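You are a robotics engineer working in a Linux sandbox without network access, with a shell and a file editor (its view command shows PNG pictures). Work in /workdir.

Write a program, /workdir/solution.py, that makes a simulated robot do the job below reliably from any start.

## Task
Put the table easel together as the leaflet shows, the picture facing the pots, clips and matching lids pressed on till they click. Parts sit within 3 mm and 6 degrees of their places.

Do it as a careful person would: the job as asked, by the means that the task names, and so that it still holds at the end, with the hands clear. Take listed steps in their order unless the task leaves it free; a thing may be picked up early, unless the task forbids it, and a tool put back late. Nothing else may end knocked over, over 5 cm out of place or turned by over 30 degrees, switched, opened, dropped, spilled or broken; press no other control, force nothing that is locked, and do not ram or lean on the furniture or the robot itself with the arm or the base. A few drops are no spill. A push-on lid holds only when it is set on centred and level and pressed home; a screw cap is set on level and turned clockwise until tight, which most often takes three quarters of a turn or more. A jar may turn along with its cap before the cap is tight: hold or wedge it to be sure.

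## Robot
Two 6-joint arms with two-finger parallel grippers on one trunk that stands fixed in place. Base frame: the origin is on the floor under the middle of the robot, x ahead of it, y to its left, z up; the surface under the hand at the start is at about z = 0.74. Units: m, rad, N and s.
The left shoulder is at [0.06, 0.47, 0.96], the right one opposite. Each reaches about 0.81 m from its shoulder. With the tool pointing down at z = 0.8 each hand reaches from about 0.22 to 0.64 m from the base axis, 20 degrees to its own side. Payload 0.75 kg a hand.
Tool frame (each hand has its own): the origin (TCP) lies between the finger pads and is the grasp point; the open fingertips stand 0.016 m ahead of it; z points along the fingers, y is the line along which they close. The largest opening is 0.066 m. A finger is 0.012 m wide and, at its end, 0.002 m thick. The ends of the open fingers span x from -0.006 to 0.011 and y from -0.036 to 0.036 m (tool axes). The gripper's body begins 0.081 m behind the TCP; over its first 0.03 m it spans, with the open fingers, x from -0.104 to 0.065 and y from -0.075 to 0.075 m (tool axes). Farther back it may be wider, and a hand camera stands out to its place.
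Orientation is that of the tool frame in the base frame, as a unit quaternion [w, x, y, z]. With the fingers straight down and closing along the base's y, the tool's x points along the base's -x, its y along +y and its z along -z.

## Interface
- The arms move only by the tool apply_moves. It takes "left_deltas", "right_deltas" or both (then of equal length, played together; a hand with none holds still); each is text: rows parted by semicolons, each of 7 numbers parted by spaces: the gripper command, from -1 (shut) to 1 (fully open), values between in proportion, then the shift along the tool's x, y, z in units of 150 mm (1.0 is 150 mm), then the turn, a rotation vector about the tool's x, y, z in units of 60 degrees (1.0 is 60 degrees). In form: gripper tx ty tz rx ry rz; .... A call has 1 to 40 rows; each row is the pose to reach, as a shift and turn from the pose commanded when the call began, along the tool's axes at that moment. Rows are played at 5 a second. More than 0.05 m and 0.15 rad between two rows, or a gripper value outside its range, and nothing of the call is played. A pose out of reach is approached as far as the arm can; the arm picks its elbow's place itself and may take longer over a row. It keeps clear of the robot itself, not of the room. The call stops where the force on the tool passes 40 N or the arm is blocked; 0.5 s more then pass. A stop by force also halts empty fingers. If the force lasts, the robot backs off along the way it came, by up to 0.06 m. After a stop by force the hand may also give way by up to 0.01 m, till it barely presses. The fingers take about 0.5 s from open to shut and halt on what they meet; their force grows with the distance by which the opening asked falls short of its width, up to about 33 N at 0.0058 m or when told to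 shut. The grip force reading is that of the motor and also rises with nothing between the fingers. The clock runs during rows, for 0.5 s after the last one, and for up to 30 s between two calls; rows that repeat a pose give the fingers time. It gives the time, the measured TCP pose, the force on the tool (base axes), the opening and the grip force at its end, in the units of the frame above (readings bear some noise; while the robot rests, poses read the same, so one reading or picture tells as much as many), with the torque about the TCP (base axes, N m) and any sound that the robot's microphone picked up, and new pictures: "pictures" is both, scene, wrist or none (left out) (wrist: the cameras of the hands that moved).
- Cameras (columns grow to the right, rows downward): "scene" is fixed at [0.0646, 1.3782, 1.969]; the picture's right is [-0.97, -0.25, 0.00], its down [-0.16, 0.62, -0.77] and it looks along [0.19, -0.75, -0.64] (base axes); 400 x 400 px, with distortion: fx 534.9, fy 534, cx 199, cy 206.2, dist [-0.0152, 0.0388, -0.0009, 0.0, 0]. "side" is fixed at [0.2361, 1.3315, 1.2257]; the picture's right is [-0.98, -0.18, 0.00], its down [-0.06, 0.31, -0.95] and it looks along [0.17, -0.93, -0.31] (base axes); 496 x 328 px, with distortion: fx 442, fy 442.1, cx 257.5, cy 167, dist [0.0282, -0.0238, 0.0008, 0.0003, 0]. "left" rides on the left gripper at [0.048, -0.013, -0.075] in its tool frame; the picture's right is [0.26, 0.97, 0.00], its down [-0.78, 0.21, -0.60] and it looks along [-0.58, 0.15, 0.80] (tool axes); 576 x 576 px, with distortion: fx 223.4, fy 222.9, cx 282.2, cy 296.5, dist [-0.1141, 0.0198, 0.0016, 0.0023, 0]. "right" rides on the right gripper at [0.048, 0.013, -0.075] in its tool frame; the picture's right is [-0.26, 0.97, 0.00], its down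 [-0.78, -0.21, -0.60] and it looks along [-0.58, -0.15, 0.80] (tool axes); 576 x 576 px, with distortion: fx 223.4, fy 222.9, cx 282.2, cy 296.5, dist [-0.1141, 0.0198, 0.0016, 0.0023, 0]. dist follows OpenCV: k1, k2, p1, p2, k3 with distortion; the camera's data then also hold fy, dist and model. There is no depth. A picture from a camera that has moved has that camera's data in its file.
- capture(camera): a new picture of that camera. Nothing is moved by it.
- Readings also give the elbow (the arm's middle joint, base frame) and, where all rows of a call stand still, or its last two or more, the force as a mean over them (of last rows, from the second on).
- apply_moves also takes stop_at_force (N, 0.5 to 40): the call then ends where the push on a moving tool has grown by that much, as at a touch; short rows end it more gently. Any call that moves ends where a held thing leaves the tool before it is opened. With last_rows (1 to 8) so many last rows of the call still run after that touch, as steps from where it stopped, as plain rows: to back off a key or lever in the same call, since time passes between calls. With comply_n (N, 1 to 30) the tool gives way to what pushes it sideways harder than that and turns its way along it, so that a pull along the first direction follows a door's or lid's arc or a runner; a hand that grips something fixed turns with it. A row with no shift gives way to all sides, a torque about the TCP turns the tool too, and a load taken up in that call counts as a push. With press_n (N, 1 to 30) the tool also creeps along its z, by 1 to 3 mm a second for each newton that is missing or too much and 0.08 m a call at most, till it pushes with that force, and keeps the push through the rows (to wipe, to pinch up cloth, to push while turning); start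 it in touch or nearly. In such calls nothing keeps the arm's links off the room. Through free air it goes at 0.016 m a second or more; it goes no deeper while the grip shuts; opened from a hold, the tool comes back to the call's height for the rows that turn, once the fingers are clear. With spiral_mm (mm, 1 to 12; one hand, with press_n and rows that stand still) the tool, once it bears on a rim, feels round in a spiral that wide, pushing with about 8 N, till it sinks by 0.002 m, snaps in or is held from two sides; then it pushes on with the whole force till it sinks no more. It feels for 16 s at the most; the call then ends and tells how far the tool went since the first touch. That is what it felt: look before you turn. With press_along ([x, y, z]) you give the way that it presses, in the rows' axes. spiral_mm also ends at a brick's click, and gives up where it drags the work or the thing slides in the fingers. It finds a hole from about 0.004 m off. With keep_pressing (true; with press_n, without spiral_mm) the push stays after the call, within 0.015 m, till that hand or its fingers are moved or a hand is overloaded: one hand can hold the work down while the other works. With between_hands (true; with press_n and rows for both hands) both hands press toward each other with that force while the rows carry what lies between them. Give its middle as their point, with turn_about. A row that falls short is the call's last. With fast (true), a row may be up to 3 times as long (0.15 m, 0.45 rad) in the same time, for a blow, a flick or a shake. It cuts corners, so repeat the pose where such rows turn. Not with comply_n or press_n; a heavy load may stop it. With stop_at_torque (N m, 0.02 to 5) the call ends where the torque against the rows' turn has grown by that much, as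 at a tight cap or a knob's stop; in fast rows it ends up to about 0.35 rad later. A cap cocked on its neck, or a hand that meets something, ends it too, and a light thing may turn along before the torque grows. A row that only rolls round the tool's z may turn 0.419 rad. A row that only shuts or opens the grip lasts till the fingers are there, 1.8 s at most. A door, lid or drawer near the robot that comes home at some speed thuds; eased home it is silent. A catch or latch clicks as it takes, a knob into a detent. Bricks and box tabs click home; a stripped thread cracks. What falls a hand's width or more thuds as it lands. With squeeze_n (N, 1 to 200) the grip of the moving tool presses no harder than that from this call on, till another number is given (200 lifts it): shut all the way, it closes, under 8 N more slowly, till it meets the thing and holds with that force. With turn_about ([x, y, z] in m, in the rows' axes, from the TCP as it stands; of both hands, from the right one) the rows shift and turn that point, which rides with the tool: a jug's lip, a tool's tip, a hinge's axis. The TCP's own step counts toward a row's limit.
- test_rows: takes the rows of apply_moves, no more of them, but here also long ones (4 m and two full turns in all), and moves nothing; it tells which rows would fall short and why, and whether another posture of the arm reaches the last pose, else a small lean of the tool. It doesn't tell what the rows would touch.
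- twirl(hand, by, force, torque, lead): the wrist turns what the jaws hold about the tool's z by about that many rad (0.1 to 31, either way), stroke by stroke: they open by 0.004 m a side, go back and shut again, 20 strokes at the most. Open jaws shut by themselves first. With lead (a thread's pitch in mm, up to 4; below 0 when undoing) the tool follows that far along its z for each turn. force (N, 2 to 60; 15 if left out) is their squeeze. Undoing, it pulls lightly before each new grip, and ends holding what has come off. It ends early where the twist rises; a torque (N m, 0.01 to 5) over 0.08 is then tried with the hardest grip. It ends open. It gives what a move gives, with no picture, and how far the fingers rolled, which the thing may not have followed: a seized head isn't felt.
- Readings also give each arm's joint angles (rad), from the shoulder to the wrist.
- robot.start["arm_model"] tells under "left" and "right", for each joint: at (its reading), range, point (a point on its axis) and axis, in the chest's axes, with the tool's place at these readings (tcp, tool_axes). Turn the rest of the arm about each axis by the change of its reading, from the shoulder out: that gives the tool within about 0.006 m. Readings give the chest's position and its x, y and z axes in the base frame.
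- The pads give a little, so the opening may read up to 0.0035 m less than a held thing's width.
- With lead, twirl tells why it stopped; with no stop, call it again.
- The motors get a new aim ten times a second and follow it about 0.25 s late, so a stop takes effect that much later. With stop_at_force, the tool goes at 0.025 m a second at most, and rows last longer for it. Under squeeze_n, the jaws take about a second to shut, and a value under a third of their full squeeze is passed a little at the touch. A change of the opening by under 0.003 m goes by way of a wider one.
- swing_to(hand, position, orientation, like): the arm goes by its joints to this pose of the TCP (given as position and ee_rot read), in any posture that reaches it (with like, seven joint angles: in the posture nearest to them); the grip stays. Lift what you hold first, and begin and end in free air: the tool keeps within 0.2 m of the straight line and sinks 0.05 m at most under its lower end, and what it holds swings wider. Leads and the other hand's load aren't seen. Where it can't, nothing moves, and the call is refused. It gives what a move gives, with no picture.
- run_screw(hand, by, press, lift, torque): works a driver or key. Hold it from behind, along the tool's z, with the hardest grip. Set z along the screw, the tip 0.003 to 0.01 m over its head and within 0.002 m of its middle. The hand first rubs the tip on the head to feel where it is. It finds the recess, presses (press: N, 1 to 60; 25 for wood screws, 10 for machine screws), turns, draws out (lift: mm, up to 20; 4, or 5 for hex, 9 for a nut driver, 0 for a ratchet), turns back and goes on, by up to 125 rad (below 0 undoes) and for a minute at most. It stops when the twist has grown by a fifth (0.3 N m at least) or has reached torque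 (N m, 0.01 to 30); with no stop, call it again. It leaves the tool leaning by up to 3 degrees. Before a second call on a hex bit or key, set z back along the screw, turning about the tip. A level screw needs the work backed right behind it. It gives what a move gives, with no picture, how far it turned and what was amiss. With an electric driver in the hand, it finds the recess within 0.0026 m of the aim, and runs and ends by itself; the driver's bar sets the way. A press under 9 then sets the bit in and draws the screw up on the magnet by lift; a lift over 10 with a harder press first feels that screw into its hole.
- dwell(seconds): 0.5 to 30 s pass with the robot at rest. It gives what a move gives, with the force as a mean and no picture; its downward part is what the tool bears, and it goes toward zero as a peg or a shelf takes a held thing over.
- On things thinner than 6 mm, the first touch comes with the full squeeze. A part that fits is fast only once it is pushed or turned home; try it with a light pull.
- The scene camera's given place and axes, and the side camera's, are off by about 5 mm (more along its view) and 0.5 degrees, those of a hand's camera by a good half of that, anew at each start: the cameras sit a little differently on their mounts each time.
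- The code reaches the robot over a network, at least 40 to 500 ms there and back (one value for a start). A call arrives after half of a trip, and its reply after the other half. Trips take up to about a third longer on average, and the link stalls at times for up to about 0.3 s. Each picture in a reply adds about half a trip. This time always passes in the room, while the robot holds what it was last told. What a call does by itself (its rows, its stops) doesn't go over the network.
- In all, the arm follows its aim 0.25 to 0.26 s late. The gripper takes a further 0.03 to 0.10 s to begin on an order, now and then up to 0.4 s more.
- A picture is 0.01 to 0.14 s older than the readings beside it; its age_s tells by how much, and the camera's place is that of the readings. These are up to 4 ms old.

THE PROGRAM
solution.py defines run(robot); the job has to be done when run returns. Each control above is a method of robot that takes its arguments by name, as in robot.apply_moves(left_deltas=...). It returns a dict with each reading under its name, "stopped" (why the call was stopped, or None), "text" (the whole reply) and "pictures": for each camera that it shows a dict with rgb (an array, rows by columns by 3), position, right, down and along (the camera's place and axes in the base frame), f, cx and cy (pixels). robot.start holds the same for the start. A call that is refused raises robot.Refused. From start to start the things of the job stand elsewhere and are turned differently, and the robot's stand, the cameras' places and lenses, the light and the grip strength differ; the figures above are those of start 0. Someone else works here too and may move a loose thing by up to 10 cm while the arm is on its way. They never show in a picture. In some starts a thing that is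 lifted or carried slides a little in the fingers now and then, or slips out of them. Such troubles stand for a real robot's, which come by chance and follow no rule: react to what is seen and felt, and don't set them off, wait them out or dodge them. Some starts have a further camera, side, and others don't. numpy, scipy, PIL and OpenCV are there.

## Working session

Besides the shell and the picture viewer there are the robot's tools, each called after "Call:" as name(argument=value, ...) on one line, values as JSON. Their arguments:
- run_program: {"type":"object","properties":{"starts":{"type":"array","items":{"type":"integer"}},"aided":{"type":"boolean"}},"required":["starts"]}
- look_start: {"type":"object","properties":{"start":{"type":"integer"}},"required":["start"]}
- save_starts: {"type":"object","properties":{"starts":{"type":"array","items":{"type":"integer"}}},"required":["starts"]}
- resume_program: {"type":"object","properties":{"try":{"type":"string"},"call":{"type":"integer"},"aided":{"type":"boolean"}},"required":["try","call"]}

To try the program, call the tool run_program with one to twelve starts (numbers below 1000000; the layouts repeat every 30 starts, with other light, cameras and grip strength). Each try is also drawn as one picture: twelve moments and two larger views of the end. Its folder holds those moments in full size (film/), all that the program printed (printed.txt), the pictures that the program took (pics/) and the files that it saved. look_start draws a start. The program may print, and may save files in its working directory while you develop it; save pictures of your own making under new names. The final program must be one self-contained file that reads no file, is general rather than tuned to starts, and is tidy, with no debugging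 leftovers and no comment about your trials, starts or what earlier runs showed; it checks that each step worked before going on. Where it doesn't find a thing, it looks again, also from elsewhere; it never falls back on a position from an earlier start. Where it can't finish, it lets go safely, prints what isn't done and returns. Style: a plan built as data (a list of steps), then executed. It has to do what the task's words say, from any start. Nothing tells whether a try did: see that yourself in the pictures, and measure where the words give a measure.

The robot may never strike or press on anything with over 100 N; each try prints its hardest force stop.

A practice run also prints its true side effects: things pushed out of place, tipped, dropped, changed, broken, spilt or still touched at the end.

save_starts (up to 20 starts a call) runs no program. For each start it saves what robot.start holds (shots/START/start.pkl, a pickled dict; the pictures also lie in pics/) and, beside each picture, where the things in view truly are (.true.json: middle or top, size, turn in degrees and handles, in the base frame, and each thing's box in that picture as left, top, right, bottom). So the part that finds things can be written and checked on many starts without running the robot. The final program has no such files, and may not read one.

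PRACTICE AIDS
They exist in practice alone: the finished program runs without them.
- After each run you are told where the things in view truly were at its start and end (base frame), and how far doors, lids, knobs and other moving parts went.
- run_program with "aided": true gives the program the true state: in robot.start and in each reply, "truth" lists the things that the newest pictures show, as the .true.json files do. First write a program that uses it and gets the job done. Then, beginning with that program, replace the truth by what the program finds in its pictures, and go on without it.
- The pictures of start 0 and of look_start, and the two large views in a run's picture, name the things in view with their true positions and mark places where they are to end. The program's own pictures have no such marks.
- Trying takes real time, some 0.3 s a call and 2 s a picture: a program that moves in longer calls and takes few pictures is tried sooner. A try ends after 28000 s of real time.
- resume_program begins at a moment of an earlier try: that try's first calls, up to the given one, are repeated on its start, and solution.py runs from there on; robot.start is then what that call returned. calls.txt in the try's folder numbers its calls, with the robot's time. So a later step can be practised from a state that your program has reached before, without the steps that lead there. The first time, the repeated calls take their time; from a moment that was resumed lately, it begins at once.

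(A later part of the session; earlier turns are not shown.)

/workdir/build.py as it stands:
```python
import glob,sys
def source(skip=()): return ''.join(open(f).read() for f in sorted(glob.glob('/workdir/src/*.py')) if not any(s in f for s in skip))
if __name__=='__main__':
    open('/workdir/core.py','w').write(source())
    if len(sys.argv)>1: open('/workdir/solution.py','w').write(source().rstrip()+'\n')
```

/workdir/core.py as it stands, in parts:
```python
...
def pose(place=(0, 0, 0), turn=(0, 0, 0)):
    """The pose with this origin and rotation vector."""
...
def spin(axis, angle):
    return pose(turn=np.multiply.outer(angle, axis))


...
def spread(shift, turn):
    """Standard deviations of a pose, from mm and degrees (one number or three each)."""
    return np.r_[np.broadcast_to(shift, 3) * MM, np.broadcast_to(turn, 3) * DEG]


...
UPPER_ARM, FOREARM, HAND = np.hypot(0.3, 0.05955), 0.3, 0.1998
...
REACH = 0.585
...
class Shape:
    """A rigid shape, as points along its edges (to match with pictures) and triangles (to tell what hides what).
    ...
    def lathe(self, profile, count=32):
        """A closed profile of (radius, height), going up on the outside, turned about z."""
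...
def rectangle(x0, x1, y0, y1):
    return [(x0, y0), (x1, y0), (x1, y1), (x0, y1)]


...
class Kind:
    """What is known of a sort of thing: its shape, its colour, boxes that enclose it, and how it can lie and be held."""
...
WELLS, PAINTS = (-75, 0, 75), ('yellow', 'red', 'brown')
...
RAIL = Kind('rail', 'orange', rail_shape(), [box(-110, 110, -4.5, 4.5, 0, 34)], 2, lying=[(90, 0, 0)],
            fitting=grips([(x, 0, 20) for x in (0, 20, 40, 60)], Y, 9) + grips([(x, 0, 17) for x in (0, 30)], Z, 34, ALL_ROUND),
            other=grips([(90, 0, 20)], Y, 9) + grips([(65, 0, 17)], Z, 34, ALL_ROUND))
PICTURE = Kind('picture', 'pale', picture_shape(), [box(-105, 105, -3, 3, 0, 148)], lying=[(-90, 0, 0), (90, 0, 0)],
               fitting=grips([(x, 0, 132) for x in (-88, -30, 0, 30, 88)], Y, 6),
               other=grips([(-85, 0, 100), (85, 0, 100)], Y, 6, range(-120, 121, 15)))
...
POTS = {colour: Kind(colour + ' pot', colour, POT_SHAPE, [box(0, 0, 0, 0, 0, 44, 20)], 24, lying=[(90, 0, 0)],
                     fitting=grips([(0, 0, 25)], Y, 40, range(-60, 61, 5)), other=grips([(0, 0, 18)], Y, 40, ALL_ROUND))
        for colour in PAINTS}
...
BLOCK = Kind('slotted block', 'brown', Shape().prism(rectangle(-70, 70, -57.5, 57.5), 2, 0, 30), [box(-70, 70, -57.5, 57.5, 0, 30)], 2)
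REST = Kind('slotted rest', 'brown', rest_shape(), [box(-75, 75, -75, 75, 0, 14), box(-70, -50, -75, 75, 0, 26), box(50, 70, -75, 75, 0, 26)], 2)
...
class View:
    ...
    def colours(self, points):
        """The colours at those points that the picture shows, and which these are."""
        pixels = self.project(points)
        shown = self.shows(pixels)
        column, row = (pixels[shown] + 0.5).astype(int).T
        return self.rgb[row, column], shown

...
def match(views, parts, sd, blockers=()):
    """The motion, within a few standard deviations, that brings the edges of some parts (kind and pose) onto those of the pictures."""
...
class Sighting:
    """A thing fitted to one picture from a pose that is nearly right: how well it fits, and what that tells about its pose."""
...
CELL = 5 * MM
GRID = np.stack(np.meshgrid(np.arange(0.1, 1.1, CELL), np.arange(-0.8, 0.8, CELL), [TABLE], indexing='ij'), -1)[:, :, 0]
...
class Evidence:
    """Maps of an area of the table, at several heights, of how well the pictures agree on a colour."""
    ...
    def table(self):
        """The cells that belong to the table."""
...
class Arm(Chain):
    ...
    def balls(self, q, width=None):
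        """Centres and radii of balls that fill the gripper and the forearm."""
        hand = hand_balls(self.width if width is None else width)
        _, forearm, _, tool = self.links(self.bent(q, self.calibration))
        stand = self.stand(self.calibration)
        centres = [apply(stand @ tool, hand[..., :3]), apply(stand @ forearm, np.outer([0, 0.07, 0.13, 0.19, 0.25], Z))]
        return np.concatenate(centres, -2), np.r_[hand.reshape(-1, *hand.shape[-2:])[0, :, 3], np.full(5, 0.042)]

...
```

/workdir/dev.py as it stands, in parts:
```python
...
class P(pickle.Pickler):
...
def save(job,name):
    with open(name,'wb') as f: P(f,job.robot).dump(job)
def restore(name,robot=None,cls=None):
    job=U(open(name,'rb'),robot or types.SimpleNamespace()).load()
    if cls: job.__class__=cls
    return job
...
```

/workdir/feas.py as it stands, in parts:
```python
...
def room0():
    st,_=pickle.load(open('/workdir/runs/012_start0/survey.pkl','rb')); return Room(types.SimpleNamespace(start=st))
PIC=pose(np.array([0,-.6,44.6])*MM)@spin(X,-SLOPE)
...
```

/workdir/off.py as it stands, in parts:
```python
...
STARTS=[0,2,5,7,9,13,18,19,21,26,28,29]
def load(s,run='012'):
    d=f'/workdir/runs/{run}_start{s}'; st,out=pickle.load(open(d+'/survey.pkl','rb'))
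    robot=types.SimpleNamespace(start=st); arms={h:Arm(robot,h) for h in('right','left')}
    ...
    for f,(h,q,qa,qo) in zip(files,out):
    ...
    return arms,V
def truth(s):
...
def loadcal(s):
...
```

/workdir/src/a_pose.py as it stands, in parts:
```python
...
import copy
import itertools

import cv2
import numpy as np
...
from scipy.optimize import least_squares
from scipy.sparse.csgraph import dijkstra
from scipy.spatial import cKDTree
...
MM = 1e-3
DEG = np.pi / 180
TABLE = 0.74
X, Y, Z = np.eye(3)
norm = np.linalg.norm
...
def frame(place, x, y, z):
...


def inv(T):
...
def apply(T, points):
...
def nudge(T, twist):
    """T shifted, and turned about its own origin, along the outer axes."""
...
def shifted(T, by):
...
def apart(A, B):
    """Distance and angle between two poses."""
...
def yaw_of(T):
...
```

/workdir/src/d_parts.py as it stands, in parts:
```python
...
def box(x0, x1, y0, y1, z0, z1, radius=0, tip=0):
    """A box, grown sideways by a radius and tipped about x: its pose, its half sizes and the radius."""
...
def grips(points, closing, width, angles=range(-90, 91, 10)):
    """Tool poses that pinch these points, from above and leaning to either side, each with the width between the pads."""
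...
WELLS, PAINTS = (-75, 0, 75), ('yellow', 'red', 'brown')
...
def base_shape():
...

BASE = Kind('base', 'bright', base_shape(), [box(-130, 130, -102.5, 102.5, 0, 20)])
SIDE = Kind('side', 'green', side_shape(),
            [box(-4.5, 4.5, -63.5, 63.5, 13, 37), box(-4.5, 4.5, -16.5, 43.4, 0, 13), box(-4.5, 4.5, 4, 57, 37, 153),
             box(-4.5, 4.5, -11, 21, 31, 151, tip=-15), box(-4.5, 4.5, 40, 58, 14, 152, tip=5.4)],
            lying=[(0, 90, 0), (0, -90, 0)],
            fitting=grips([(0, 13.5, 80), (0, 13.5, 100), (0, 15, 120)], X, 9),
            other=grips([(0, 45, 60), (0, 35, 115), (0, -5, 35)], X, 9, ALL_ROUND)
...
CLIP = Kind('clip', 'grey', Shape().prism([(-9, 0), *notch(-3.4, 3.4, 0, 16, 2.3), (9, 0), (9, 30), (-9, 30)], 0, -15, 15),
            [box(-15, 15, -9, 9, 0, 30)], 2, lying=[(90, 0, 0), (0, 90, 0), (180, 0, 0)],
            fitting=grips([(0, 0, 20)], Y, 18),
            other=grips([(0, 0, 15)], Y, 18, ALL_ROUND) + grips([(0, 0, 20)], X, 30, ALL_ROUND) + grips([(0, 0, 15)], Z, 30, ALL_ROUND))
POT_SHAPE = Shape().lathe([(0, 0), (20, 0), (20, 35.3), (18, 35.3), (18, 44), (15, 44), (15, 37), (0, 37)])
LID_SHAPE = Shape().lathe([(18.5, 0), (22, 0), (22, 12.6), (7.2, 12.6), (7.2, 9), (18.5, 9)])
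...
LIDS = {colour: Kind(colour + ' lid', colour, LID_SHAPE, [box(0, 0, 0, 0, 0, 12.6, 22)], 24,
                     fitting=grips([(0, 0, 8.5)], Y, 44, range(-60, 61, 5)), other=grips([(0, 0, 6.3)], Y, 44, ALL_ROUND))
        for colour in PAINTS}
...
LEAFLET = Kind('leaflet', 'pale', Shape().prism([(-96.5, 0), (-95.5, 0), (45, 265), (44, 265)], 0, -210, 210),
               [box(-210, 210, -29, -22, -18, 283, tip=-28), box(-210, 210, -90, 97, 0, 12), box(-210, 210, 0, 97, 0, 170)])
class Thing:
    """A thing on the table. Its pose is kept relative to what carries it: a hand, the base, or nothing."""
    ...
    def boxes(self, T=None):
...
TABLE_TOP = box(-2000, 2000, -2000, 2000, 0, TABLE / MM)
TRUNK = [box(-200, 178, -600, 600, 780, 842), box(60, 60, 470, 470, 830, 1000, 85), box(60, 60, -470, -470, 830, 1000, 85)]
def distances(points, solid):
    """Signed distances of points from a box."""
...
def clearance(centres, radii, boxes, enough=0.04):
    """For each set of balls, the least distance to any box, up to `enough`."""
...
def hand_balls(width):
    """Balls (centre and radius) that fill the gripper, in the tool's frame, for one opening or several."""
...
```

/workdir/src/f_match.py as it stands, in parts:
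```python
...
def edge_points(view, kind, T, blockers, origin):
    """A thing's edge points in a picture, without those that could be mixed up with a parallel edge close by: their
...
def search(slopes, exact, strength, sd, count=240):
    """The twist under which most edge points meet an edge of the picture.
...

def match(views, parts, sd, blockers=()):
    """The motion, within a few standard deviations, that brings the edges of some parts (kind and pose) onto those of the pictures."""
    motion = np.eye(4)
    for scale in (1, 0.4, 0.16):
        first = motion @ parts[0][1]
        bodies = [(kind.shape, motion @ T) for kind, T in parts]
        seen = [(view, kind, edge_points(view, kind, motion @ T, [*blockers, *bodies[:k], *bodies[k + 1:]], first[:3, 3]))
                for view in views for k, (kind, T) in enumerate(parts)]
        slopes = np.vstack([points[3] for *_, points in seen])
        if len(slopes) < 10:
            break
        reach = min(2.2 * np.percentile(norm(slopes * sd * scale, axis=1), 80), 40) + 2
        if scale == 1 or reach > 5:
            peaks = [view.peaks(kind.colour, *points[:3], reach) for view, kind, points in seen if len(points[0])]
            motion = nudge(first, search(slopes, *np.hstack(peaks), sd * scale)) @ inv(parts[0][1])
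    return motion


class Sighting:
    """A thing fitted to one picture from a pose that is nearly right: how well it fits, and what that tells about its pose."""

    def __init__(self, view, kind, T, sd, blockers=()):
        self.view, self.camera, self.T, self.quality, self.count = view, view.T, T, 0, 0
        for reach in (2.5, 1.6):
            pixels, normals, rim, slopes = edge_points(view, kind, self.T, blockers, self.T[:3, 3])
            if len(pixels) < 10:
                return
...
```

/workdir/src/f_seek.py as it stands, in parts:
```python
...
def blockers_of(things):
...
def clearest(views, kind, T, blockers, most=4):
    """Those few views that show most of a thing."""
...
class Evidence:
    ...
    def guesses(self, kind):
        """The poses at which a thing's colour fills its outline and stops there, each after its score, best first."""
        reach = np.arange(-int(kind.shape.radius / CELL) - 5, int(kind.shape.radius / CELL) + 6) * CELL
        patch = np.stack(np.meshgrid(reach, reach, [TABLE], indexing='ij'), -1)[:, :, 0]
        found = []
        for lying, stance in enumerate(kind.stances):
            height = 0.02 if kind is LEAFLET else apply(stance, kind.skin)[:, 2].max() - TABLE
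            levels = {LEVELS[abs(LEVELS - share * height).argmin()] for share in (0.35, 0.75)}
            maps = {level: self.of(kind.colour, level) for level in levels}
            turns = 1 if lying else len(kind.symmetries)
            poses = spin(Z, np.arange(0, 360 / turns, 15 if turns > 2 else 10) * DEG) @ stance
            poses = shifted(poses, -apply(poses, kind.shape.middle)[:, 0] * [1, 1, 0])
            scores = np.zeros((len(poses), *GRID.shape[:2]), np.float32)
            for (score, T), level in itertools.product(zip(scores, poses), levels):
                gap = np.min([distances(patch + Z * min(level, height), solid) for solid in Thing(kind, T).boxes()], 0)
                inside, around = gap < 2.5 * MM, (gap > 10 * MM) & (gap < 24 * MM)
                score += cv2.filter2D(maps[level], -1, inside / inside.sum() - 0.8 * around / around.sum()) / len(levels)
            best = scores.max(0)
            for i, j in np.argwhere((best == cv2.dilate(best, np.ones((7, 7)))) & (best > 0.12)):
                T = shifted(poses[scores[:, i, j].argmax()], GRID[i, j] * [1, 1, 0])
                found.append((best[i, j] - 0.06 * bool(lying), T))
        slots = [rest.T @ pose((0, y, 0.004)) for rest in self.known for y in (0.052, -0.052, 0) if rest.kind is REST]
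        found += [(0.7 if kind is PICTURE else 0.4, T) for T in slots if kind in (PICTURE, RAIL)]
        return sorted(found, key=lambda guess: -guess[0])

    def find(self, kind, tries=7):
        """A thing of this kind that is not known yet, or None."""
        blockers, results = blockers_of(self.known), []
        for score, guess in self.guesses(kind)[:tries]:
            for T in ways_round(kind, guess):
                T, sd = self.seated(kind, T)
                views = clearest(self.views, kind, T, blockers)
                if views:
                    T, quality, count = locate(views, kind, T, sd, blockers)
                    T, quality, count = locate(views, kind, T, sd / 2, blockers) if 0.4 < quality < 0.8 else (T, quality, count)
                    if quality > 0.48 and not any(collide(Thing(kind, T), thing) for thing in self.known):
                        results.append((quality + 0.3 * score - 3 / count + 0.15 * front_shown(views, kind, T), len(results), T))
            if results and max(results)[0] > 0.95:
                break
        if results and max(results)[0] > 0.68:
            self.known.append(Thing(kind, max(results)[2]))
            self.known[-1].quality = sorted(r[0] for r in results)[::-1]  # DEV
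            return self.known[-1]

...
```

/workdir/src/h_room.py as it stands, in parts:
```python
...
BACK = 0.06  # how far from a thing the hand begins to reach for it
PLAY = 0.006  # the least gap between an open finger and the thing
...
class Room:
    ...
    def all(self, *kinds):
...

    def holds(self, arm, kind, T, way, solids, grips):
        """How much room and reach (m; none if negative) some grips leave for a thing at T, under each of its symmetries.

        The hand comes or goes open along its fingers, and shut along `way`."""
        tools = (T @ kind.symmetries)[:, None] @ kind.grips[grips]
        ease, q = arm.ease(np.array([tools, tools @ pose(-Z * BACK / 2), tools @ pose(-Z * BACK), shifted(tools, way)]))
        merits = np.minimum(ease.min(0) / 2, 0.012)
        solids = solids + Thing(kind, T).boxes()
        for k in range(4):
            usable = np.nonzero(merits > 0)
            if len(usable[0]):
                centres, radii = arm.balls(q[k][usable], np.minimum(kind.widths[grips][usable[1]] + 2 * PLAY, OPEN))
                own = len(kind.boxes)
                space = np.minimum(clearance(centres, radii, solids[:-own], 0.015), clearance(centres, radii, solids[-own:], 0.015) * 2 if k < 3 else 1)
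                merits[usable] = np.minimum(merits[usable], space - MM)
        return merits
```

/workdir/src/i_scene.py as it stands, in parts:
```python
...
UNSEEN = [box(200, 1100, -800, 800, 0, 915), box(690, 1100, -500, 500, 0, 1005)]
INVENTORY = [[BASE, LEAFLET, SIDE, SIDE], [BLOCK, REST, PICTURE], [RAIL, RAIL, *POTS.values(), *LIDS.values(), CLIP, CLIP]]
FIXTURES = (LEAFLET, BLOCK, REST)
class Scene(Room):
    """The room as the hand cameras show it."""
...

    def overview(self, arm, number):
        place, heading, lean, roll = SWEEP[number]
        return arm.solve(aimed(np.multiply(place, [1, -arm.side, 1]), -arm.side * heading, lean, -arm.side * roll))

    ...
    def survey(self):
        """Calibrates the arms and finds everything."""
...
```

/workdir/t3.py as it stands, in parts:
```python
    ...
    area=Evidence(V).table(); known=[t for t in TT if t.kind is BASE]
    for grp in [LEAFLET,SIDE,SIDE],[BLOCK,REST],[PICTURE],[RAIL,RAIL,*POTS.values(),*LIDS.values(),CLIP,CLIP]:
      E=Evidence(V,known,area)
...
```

View /workdir/v/a.png

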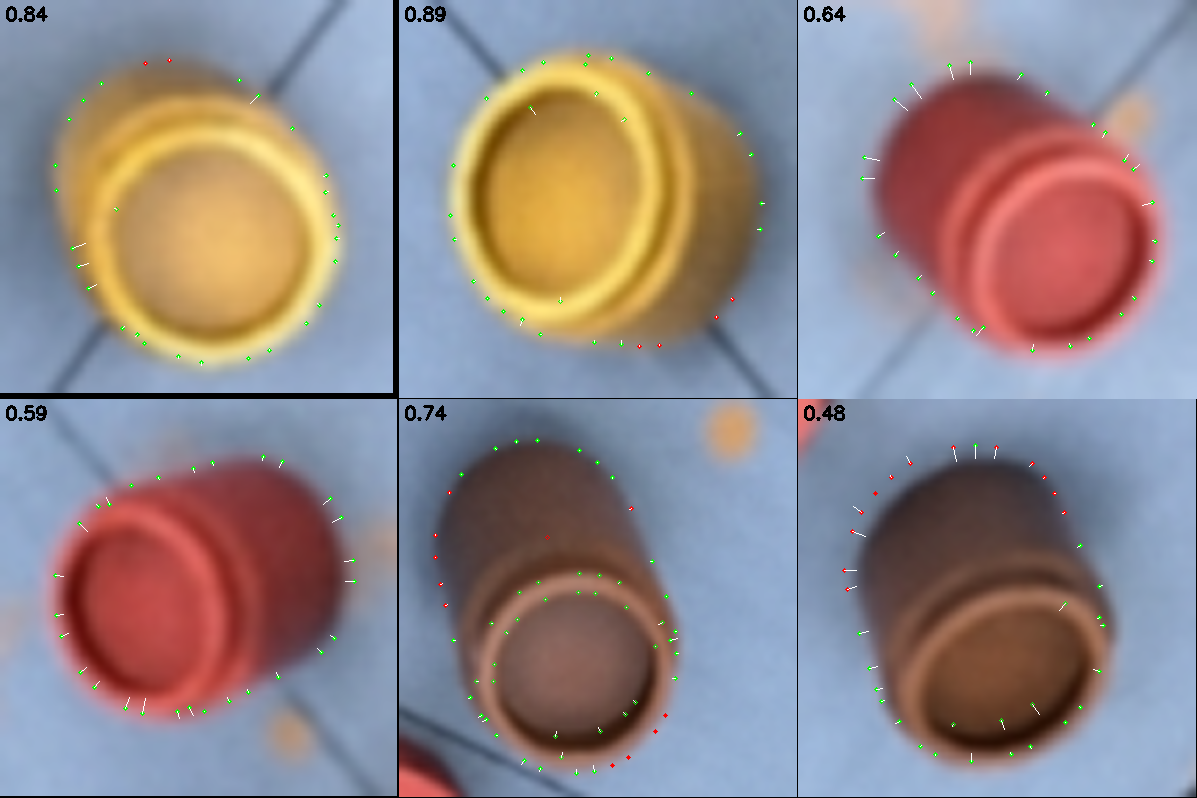

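```bash
cd /workdir && python3 - <<'E'
p='/workdir/src/f_seek.py'; s=open(p).read()
a=s.index("        slots = [rest.T"); b=s.index("        return sorted(found")
s=s[:a]+'''        if kind is PICTURE:
            rests = [thing.T for thing in self.known if thing.kind is REST] or [T for _, T in self.guesses(REST)[:1]]
            found += [(0.7, T @ spin(Z, turn * np.pi / 2) @ pose((0, 0.052, 0.004))) for T in rests for turn in range(4)]
'''+s[b:]
s=s.replace("def find(self, kind, tries=7)","def find(self, kind, tries=9)")
open(p,'w').write(s)
p='/workdir/src/i_scene.py'; s=open(p).read()
s=s.replace("[BLOCK, REST, PICTURE], [RAIL, RAIL, *POTS","[BLOCK, PICTURE], [RAIL, RAIL, REST, *POTS"); open(p,'w').write(s)
E
sed -i 's/\[BLOCK,REST\],\[PICTURE\],\[RAIL,RAIL,/[BLOCK,PICTURE],[RAIL,RAIL,REST,/' t3.py; python3 build.py
cat > t5.py <<'E'
from off import *
data=[]
for s in STARTS[:8]:
    arms,V=loadcal(s); TT=truth(s)
    for t in TT:
        if t.kind in POTS.values():
            bl=blockers_of(x for x in TT if x is not t)
            data+=[(v,t.kind.colour,t.T,bl) for v in clearest(V,t.kind,t.T,bl,2)]
def q(prof):
    sh=Shape().lathe(prof); K={c:Kind('p',c,sh,[]) for c in PAINTS}; r=[]
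    for v,c,T,bl in data:
        r.append(Sighting(v,K[c],match([v],[(K[c],T)],spread(2,.3),bl)@T,spread(1.5,.3),bl).quality)
    return round(np.mean(r),3)
for c,h in [(0.01,.01),(1,1),(2,2),(3,3),(1.5,4),(4,4)]: print(c,h,q([(0,0),(20-c,0),(20,h),(20,35.3),(18,35.3),(18,44),(15,44),(15,37),(0,37)]))
for r in (17,17.5,18): print('neck',r,q([(0,0),(18,0),(20,2),(20,35.3),(r,35.3),(r,44),(15,44),(15,37),(0,37)]))
print('neck chamfer',q([(0,0),(18,0),(20,2),(20,35.3),(18,35.3),(18,43),(17,44),(15,44),(15,37),(0,37)]))
E
python3 t5.py & python3 t4.py; wait
```

```text
0.01 0.01 0.777
1 1 0.79
2 2 0.795
3 3 0.799
1.5 4 0.787
4 4 0.793
neck 17 0.8
neck 17.5 0.807
neck 18 0.793
neck chamfer 0.792
[('leaflet', [1.03]), ('side', [1.03]), ('side', [1.06, 0.83]), ('slotted block', [1.09, 0.86]), ('picture', [1.19, 1.01]), ('rail', [1.11, 1.03]), ('rail', [1.07, 0.98]), ('slotted rest', [0.97]), ('yellow pot', [1.03]), ('red pot', [0.92, 0.6]), ('brown pot', [0.79, 0.76]), ('yellow lid', [1.15, 0.92]), ('red lid', [1.14, 0.84]), ('brown lid', [1.13, 0.81]), ('clip', [0.97]), ('clip', [1.03])]
```

```bash
cd /workdir && python3 - <<'E'
p='/workdir/src/d_parts.py'; s=open(p).read()
s=s.replace("[(0, 0), (20, 0), (20, 35.3), (18, 35.3), (18, 44),","[(0, 0), (18, 0), (20, 2), (20, 35.3), (17.7, 35.3), (17.7, 44),")
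s=s.replace("base_shape(), [box(-130, 130, -102.5, 102.5, 0, 20)])","base_shape(), [box(-130, 130, -102.5, 102.5, 0, 20)],\n            other=grips([(-37.5, -67.5, 16), (37.5, -67.5, 16)], X, 33, range(-40, 41, 10)))")
open(p,'w').write(s)
p='/workdir/src/f_match.py'; s=open(p).read()
a=s.index('def match'); b=s.index('class Sighting')
s=s[:a]+'''def match(views, parts, sd, blockers=(), pivot=None):
    """The motion that brings the edges of some parts (kind and pose) onto those of the pictures.

    It is sought within a few standard deviations, which hold in the pivot's frame, or else about the first part's origin."""
    start = pivot = pose(parts[0][1][:3, 3]) if pivot is None else pivot
    for scale in (1, 0.4, 0.16):
        motion = pivot @ inv(start)
        bodies = [(kind.shape, motion @ T) for kind, T in parts]
        seen = [(view, kind, edge_points(view, kind, motion @ T, [*blockers, *bodies[:k], *bodies[k + 1:]], pivot[:3, 3]))
                for view in views for k, (kind, T) in enumerate(parts)]
        slopes = np.vstack([points[3] for *_, points in seen]) @ np.kron(np.eye(2), pivot[:3, :3])
        if len(slopes) < 10:
            break
        reach = min(2.2 * np.percentile(norm(slopes * sd * scale, axis=1), 80), 40) + 2
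        if scale == 1 or reach > 5:
            peaks = [view.peaks(kind.colour, *points[:3], reach) for view, kind, points in seen if len(points[0])]
            pivot = pivot @ nudge(np.eye(4), search(slopes, *np.hstack(peaks), sd * scale))
    return pivot @ inv(start)


'''+s[b:]
open(p,'w').write(s)
p='/workdir/src/h_room.py'; s=open(p).read()
a=s.index('    def holds')
s=s[:a]+'''    def holds(self, arm, kind, T, rise, solids, grips=slice(None)):
        """How much room and reach (m; none if negative) each grip leaves for a thing at T, under each of its symmetries.

        The hand comes or goes open along its fingers, and shut along `rise`."""
        tools = (T @ kind.symmetries)[:, None] @ kind.grips[grips]
        ease, q = arm.ease(np.array([tools, tools @ pose(-Z * BACK / 2), tools @ pose(-Z * BACK), shifted(tools, rise)]))
        merits = np.minimum(ease.min(0) / 2, 0.012)
        own = [] if kind is BASE else Thing(kind, T).boxes()
        for k in range(4):
            usable = np.nonzero(merits > 0)
            if len(usable[0]):
                centres, radii = arm.balls(q[k][usable], kind.widths[grips][usable[1]] + 2 * PLAY)
                space = np.minimum(clearance(centres, radii, solids, 0.015), 3 * clearance(centres, radii, own[:9 * (k < 3)], 0.005))
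                merits[usable] = np.minimum(merits[usable], space - MM)
        return merits


'''
open(p,'w').write(s)
E
cat > src/j_plan.py <<'E'
# ---------------------------------------------------------------- the leaflet's steps

@dataclass(eq=False)
class Step:
    """One part to be fitted. Poses are in the base's frame, points in the part's."""
    name: str
    kind: Kind
    place: np.ndarray  # where the part ends
    depth: float  # how far it goes in, along its own z
    joints: list  # the points at which it meets what bears it (mm)
    force: float  # what presses it home (N)
    on: tuple = ()  # the steps whose parts bear it; the base if none
    entry: np.ndarray = None  # where it is set down, if it then settles into its place by itself
    part: Thing = None

    def __post_init__(self):
        self.entry = self.place if self.entry is None else self.entry
        self.joints = np.array(self.joints) * MM


def at(x, y, z, lean=0):
    return pose(np.array([x, y, z]) * MM, -X * lean * DEG)


def leaflet_steps(wells):
    """The plan, for wells whose rings have these colours."""
    sides = [Step(f'{hand} side', SIDE, at(x, 28.9, 7), 0.013, [(0, -13, 0), (0, 40, 0)], 20) for hand, x in (('left', -90), ('right', 90))]
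    rails = [Step(f'{level} rail', RAIL, place, 0.022, [(-90, 0, 0), (90, 0, 0)], 20, on=sides)
             for level, place in (('top', at(0, 59.35, 137.8)), ('lower', at(0, -13.65, 21.7)))]
    picture = Step('picture', PICTURE, at(0, -0.6, 44.6, 15), 0.012, [(-90, 0, 0), (90, 0, 0)], 0, on=sides, entry=at(0, -2.2, 44.2, 7))
    clips = [Step(f'{hand} clip', CLIP, picture.place @ at(x, 0, 127), 0.021, [(-15, 0, 0), (15, 0, 0)], 20, on=[picture])
             for hand, x in (('left', -60.15), ('right', 60.15))]
    pots = [Step(f'{colour} pot', POTS[colour], at(x, -67.5, 8), 0.012, [(0, 0, 0)], 0) for colour, x in wells.items()]
    lids = [Step(f'{colour} lid', LIDS[colour], pot.place @ at(0, 0, 35.2), 0.009, [(0, 0, 0)], 20, on=[pot])
            for colour, pot in zip(wells, pots)]
    return [*sides, *rails, picture, *clips, *pots, *lids]


def way_out(thing):
    """How a thing is lifted clear of whatever it stands in."""
    return Z * (0.04 if thing.kind in (SIDE, PICTURE, RAIL) else 0.03)


def way_in(step, T):
    """From a part's place to where it hovers."""
    return T[:3, 2] * (step.depth + HOVER)


HOVER = 0.016


# ---------------------------------------------------------------- where the base should stand

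class Sites:
    """Poses of the base on a lattice, with the ways between them and how well each suits the steps to come."""

    def __init__(self, scene, steps):
        self.scene, self.steps, base = scene, steps, scene.base.T
        near = lambda here, low, high: here + 0.02 * np.arange(min(0, int((low - here) / 0.02)), max(0, int((high - here) / 0.02)) + 1)
        x, y, turn = np.meshgrid(near(base[0, 3], 0.3, 0.66), near(base[1, 3], -0.22, 0.22), np.arange(36) * 10 * DEG, indexing='ij')
        self.shape = x.shape
        self.poses = pose(np.c_[x.ravel(), y.ravel(), np.full(x.size, TABLE)], np.outer(turn + yaw_of(base), Z))
        self.here = np.argmin(np.add(*apart(self.poses, base)))
        self.loose = [thing for thing in scene.things if thing.carrier is None and thing.kind not in (BASE, SIDE, PICTURE, *FIXTURES)]
        self.gaps = np.array([self.gap(thing) for thing in self.loose]).reshape(-1, x.size)
        fixed = [self.gap(thing) for thing in scene.things if thing.carrier is None and thing not in [scene.base, *self.loose]]
        corners = apply(self.poses, np.insert(rectangle(-110, 110, -85, 85), 2, 0, axis=1) * MM)
        self.room = np.where(scene.on_table(corners).all(1), np.min(fixed, 0, initial=0.05), -1)
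        self.costs, self.previous = self.ways()

    def gap(self, thing):
        points = apply(thing.T, thing.kind.skin if thing.kind is not LEAFLET else thing.kind.skin[thing.kind.skin[:, 2] < 0.1])
        points = np.unique(np.round(points * [1, 1, 0] / 0.004), axis=0) * 0.004 + Z * (TABLE + 0.01)
        return np.concatenate([distances(apply(inv(poses), points), (BASE.boxes[0][0], BASE.boxes[0][1] + Z, 0)).min(1)
                               for poses in np.array_split(self.poses, 12)])

    def spare_reach(self, arm, tools):
        """For each pose of the base, by how much the arm reaches the handiest of some tool poses in the base's frame."""
        wrists = np.unique(np.round(apply(tools, -Z[None] * HAND).reshape(-1, 3) / 0.012), axis=0) * 0.012
        return REACH - cdist(apply(inv(self.poses), arm.shoulder[None])[:, 0], wrists).min(1, initial=9)

    def ways(self):
        """What it costs to slide the base to each pose, in moves, and from where it comes."""
        held = np.max([self.spare_reach(arm, BASE.grips) for arm in self.scene.arms], 0) > 0.02
        usable = (self.room > min(0.012, self.room[self.here] - MM)) & held
        usable[self.here] = True
        number, crowded = np.arange(len(self.poses)).reshape(self.shape), self.gaps < np.minimum(0.012, self.gaps[:, [self.here]] - MM)
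        edges = []
        for move in set(itertools.product((-1, 0, 1), repeat=3)) - {(0, 0, 0)}:
            inner = tuple(slice(max(0, -step), size - max(0, step)) for step, size in zip(move[:2], self.shape))
            start, end = number[inner].ravel(), np.roll(number, np.negative(move), (0, 1, 2))[inner].ravel()
            start, end = start[usable[start] & usable[end]], end[usable[start] & usable[end]]
            cost = norm(np.multiply(move, (0.04, 0.04, 0.05))) * (1 + 2 * np.exp(-self.room[end] / 0.015))
            edges.append((cost + 0.5 * (crowded[:, end] & ~crowded[:, start]).sum(0) + 0.5 * (start == self.here), start, end))
        cost, start, end = (np.concatenate(column) for column in zip(*edges))
        return dijkstra(csr_matrix((cost, (start, end)), (number.size,) * 2), indices=self.here, return_predecessors=True)

    def built(self, base, count):
        """The solids of the easel, standing at a pose, when so many of the steps to come are done."""
        done = [(thing.kind, thing.relative) for thing in self.scene.things if thing.carrier is self.scene.base]
        parts = [(BASE, np.eye(4)), *done, *[(step.kind, step.place) for step in self.steps[:count]]]
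        return [solid for kind, T in parts for solid in Thing(kind, base @ T).boxes()]

    def best(self):
        """The way, as poses, to where the base suits the steps best for the least trouble."""
        scene, costs = self.scene, self.costs.copy()
        fixtures = [TABLE_TOP, *TRUNK, *[solid for thing in scene.all(*FIXTURES) for solid in thing.boxes()]]
        takes = {(arm, kind): np.any([scene.holds(arm, kind, thing.T, way_out(thing), fixtures, kind.fitting).max(0) > 0
                                      for thing in scene.all(kind) if thing.carrier is None], 0)
                 for arm in scene.arms for kind in {step.kind for step in self.steps}}
        for count, step in enumerate(self.steps):
            kind = step.kind
            tools = (step.entry @ kind.symmetries[::1 + kind.round])[:, None] @ kind.grips[kind.fitting]
            hands = hand_balls(np.broadcast_to(kind.widths[kind.fitting] + 2 * PLAY, tools.shape[:2]).ravel())
            solids = [shifted_solid for shifted_solid in self.built(np.eye(4), count)] + [box(-900, 900, -900, 900, -99, 0)]
            roomy = clearance(apply(tools.reshape(-1, 4, 4), hands[..., :3]), hands[0, :, 3], solids).reshape(tools.shape[:2]) > 0.004
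            tools = shifted(tools, way_in(step, step.entry))
            strain = lambda arm, grips: 3 * np.exp(np.minimum(-self.spare_reach(arm, tools[roomy & grips]) / 0.012, 5))
            detour = 4 if kind in (SIDE, PICTURE) else 0.8
            costs += np.min([[strain(arm, takes[arm, kind]), strain(arm, True) + detour] for arm in scene.arms], (0, 1))
        tried = []
        for _ in range(8):
            site = costs.argmin()
            if costs[site] == np.inf:
                break
            penalty = self.awkwardness(self.poses[site], takes)
            tried.append((costs[site] + penalty, site))
            costs[np.add(*np.multiply(apart(self.poses, self.poses[site]), [[1], [0.12]])) < 0.03] = np.inf
            if min(tried)[0] < costs.min() + 0.2:
                break
        way = [min(tried)[1]]
        self.total = min(tried)[0], len(tried)  # DEV
        while way[0] != self.here:
            way.insert(0, self.previous[way[0]])
        return self.poses[way]

    def awkwardness(self, base, takes):
        """What a close look at the arms' postures and at what stands around adds to a pose's cost."""
        scene, total = self.scene, 0
        for count, step in enumerate(self.steps):
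            if not step.kind.round:
                later = [*FIXTURES, *{SIDE, PICTURE} & {later.kind for later in self.steps[count + 1:]}]
                solids = [TABLE_TOP, *TRUNK, *self.built(base, count)]
                solids += [solid for thing in scene.all(*later) if thing.carrier is None for solid in thing.boxes()]
                T = base @ step.entry
                merits = {arm: scene.holds(arm, step.kind, T, way_in(step, T), solids, step.kind.fitting).max(0) for arm in scene.arms}
                direct = max(merits[arm][takes[arm, step.kind]].max(initial=-1) for arm in scene.arms)
                anyhow = max(merits[arm].max() for arm in scene.arms)
                total += 20 if anyhow <= 0 else (4 if step.kind in (SIDE, PICTURE) else 0.5) if direct <= 0 else np.exp(-direct / 0.002)
        return total


E
python3 - <<'E'
p='/workdir/src/a_pose.py'; s=open(p).read()
s=s.replace("import itertools\n","import itertools\nfrom dataclasses import dataclass\n").replace("from scipy.sparse.csgraph","from scipy.sparse import csr_matrix\nfrom scipy.sparse.csgraph"); open(p,'w').write(s)
p='/workdir/src/i_scene.py'; s=open(p).read()
s=s.replace("""    def overview(""","""    def on_table(self, points):
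        i, j = np.moveaxis(np.clip(np.rint((points - GRID[0, 0])[..., :2] / CELL).astype(int), 0, np.subtract(self.table.shape, 1)), -1, 0)
        return self.table[i, j]

    def overview("""); open(p,'w').write(s)
E
python3 build.py
cat > mkscenes.py <<'E'
# offline scenes for planning: truth + detections where truth lacks things
from off import *
from dev import *
import os
os.makedirs('scenes',exist_ok=True)
for s in range(30):
    st,_=pickle.load(open('/workdir/runs/012_start0/survey.pkl','rb')); S=Scene(types.SimpleNamespace(start=st)); S.things=truth(s); S.base=S.all(BASE)[0]; S.wells=dict(zip(PAINTS,WELLS))
    S.table=(GRID[...,0]>.23)&(abs(GRID[...,1])<.6)
    if not S.all(REST): S.things.append(Thing(REST,S.all(PICTURE)[0].T@pose((0,-.052,-.014))))
    if not S.all(BLOCK):
        a,b=S.all(SIDE); T=a.T.copy(); T[:3,3]=(a.T[:3,3]+b.T[:3,3])/2; S.things.append(Thing(BLOCK,T@pose((0,.0135,-.017))))
    if s in STARTS:
        arms,V=loadcal(s); S.table=Evidence(V).table(); S.things=[t for t in S.things if t.kind is not LEAFLET]; S.things.append(Evidence(V,[S.base],S.table).find(LEAFLET))
        print(s,'leaflet',S.things[-1].T[:2,3].round(2),round(yaw_of(S.things[-1].T)/DEG),'table front',GRID[S.table][:,0].min().round(3))
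    elif not S.all(LEAFLET):
        far=max(apply(t.T,t.kind.skin)[:,0].max() for t in S.things if abs(t.T[1,3])<.25); S.things.append(Thing(LEAFLET,pose((far+.13,0,TABLE))@spin(Z,-np.pi/2)))
    for a in S.arms: a.q=S.overview(a,-1)
    if len(S.things)!=17: print(s,'has',len(S.things))
    save(S,f'scenes/{s}.pkl')
E
python3 mkscenes.py
cat > t6.py <<'E'
from dev import *
import sys,time
for s in map(int,sys.argv[1:]):
    S=restore(f'scenes/{s}.pkl'); t0=time.time(); st=leaflet_steps(S.wells); P=Sites(S,st); w=P.best()
    f=lambda T:'(%.2f %.2f %d)'%(T[0,3],T[1,3],yaw_of(T)/DEG)
    idx=[np.argmin(np.add(*apart(P.poses,T))) for T in w]
    print(s,f(w[0]),'->',f(w[-1]),len(w),'cost %.1f tries %d'%P.total,'move %.1f'%P.costs[idx[-1]],[t.kind.name for t,g in zip(P.loose,P.gaps) if g[idx].min()<min(.012,g[idx[0]]-MM)],round(time.time()-t0),flush=True)
E
python3 t6.py $(seq 0 14) > o1.txt 2>&1 & python3 t6.py $(seq 15 29) > o2.txt 2>&1; wait; cat o1.txt o2.txt
```

```text
0 leaflet [0.78 0.04] -99 table front 0.22
2 leaflet [0.89 0.03] -94 table front 0.32
5 leaflet [0.77 0.09] -95 table front 0.215
7 leaflet [ 0.84 -0.03] -93 table front 0.27
9 leaflet [0.77 0.06] -81 table front 0.22
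13 leaflet [ 0.8  -0.14] -91 table front 0.215
18 leaflet [ 0.87 -0.03] -92 table front 0.32
19 leaflet [ 0.81 -0.07] -87 table front 0.265
21 leaflet [0.85 0.06] -85 table front 0.27
26 leaflet [ 0.8  -0.07] -98 table front 0.22
28 leaflet [ 0.68 -0.13] -99 table front 0.155
29 leaflet [ 0.8 -0.1] -91 table front 0.22
0 (0.44 0.04 -92) -> (0.44 0.06 -51) 5 cost 1.1 tries 2 move 0.8 [] 2
1 (0.51 0.13 -7) -> (0.39 0.11 -27) 7 cost 1.1 tries 3 move 0.8 [] 2
2 (0.60 -0.04 -101) -> (0.42 -0.06 -81) 10 cost 2.9 tries 1 move 2.0 ['clip', 'yellow lid'] 2
3 (0.55 -0.07 169) -> (0.33 -0.11 -91) 17 cost 3.0 tries 2 move 2.5 ['brown lid', 'red lid'] 2
4 (0.52 0.04 3) -> (0.46 0.04 -27) 4 cost 1.0 tries 2 move 0.7 [] 2
5 (0.37 0.07 -102) -> (0.37 0.05 -51) 6 cost 1.0 tries 2 move 0.8 [] 2
6 (0.53 -0.00 -180) -> (0.41 0.04 -49) 14 cost 10.3 tries 8 move 2.1 ['clip'] 3
7 (0.57 -0.00 179) -> (0.49 0.04 -31) 16 cost 10.1 tries 8 move 1.5 [] 3
8 (0.50 -0.02 -94) -> (0.46 0.04 -34) 7 cost 1.7 tries 1 move 1.4 ['clip'] 2
9 (0.49 0.07 -92) -> (0.45 0.05 -42) 6 cost 1.6 tries 2 move 1.4 ['clip'] 2
10 (0.52 0.08 176) -> (0.44 0.06 -44) 15 cost 2.4 tries 1 move 1.3 [] 2
11 (0.53 0.07 23) -> (0.47 0.07 -36) 7 cost 9.7 tries 8 move 1.4 ['rail'] 3
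12 (0.52 -0.00 1) -> (0.38 0.02 -19) 8 cost 2.6 tries 1 move 1.9 ['rail', 'red lid'] 2
13 (0.47 -0.10 -89) -> (0.37 -0.06 -29) 8 cost 1.9 tries 1 move 1.6 ['yellow lid'] 2
14 (0.57 -0.03 -97) -> (0.41 0.01 -37) 9 cost 2.8 tries 4 move 2.6 ['clip', 'brown lid', 'rail'] 2
15 (0.44 -0.10 -89) -> (0.44 -0.04 -79) 4 cost 1.4 tries 1 move 0.7 [] 2
16 (0.45 -0.07 -89) -> (0.45 0.01 -19) 11 cost 1.4 tries 2 move 1.1 [] 2
17 (0.44 0.00 -89) -> (0.38 -0.02 -49) 5 cost 2.1 tries 3 move 1.8 ['red lid', 'yellow lid'] 2
18 (0.57 -0.02 97) -> (0.57 -0.02 97) 1 cost 2429.7 tries 1 move 0.0 [] 2
19 (0.48 -0.02 83) -> (0.40 -0.02 -16) 11 cost 10.0 tries 8 move 1.6 ['clip'] 3
20 (0.57 0.13 178) -> (0.37 0.11 -42) 15 cost 2.2 tries 1 move 1.9 ['yellow lid'] 2
21 (0.57 0.05 -2) -> (0.49 0.07 -32) 6 cost 1.4 tries 1 move 0.8 [] 2
22 (0.48 0.10 22) -> (0.45 0.08 -18) 5 cost 1.9 tries 5 move 1.3 ['brown lid'] 2
23 (0.42 0.10 173) -> (0.38 0.06 -47) 15 cost 1.7 tries 2 move 1.5 [] 2
24 (0.47 -0.05 -169) -> (0.41 -0.05 -79) 10 cost 1.5 tries 2 move 1.2 [] 2
25 (0.46 0.06 -83) -> (0.42 0.04 -53) 4 cost 1.0 tries 1 move 0.7 [] 2
26 (0.43 -0.09 -92) -> (0.39 -0.07 -72) 3 cost 1.1 tries 2 move 0.6 [] 2
27 (0.50 -0.02 170) -> (0.34 0.00 100) 10 cost 2.5 tries 1 move 2.1 ['rail', 'red lid'] 2
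28 (0.41 -0.05 -97) -> (0.41 0.03 -57) 5 cost 1.1 tries 1 move 0.8 [] 2
29 (0.52 -0.14 1) -> (0.44 -0.04 -9) 6 cost 1.7 tries 1 move 1.3 ['clip'] 2
```

```bash
cd /workdir && ls && wc -l src/*.py && cat build.py dev.py solution.py
```

```text
__pycache__
base.py
build.py
cal005.py
cal012.pkl
campose005.pkl
colours.pkl
core.py
dev.py
feas.py
fitarm.py
fitbase.py
fitdim.py
layouts.py
meas.py
mkscenes.py
mont.py
o1.txt
o2.txt
off.py
pics
runs
scenes
shots
solution.py
src
start0
t1.py
t2.py
t3.py
t4.py
t5.py
t6.py
v
  107 src/a_pose.py
   69 src/b_kin.py
  109 src/c_shape.py
  189 src/d_parts.py
  121 src/e_view.py
  122 src/f_match.py
  144 src/f_seek.py
  156 src/g_arm.py
  140 src/h_room.py
  147 src/i_scene.py
  152 src/j_plan.py
 1456 total
import glob,sys
def source(skip=()): return ''.join(open(f).read() for f in sorted(glob.glob('/workdir/src/*.py')) if not any(s in f for s in skip))
if __name__=='__main__':
    open('/workdir/core.py','w').write(source())
    if len(sys.argv)>1: open('/workdir/solution.py','w').write(source().rstrip()+'\n')
"""development helpers: saving / restoring the program's state"""
import pickle,types,core,numpy as np
from core import *
KINDS={k.name:k for k in [BASE,SIDE,RAIL,PICTURE,CLIP,BLOCK,REST,LEAFLET,*POTS.values(),*LIDS.values()]}
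class P(pickle.Pickler):
    def __init__(s,f,robot): super().__init__(f); s.robot=robot
    def persistent_id(s,o):
        if isinstance(o,Kind): return 'k'+o.name
        if o is s.robot: return 'robot'
class U(pickle.Unpickler):
    def __init__(s,f,robot): super().__init__(f); s.robot=robot
    def persistent_load(s,i): return s.robot if i=='robot' else KINDS[i[1:]]
def save(job,name):
    with open(name,'wb') as f: P(f,job.robot).dump(job)
def restore(name,robot=None,cls=None):
    job=U(open(name,'rb'),robot or types.SimpleNamespace()).load()
    if cls: job.__class__=cls
    return job
def view_of(job,png,width=.0659,other_q=None):
    import json
    P=json.load(open(png[:-4]+'.json')); P['rgb']=cv2.imread(png)[...,::-1].copy(); arm=job.arms['left' in png.split('/')[-1]]; o=job.other(arm)
    v=View(P); v.arm=arm; v.q=arm.joints(arm.given_camera(P)@inv(arm.given_mount)); v.hands=[(arm,v.q,width),(o,o.q if other_q is None else other_q,o.width)]
    return arm.place(v)
def views_of(job,d):
    import glob
    return [view_of(job,f) for f in sorted(glob.glob(d+'/pics/*.png')) if '/000_' not in f]
import sys,time
sys.path.insert(0,'/workdir')
from dev import *
def run(robot):
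    s=Scene(robot); s.survey(); save(s,'scene.pkl')
    print(len(s.things),list(s.wells)==list(PAINTS),round(time.process_time()))
```

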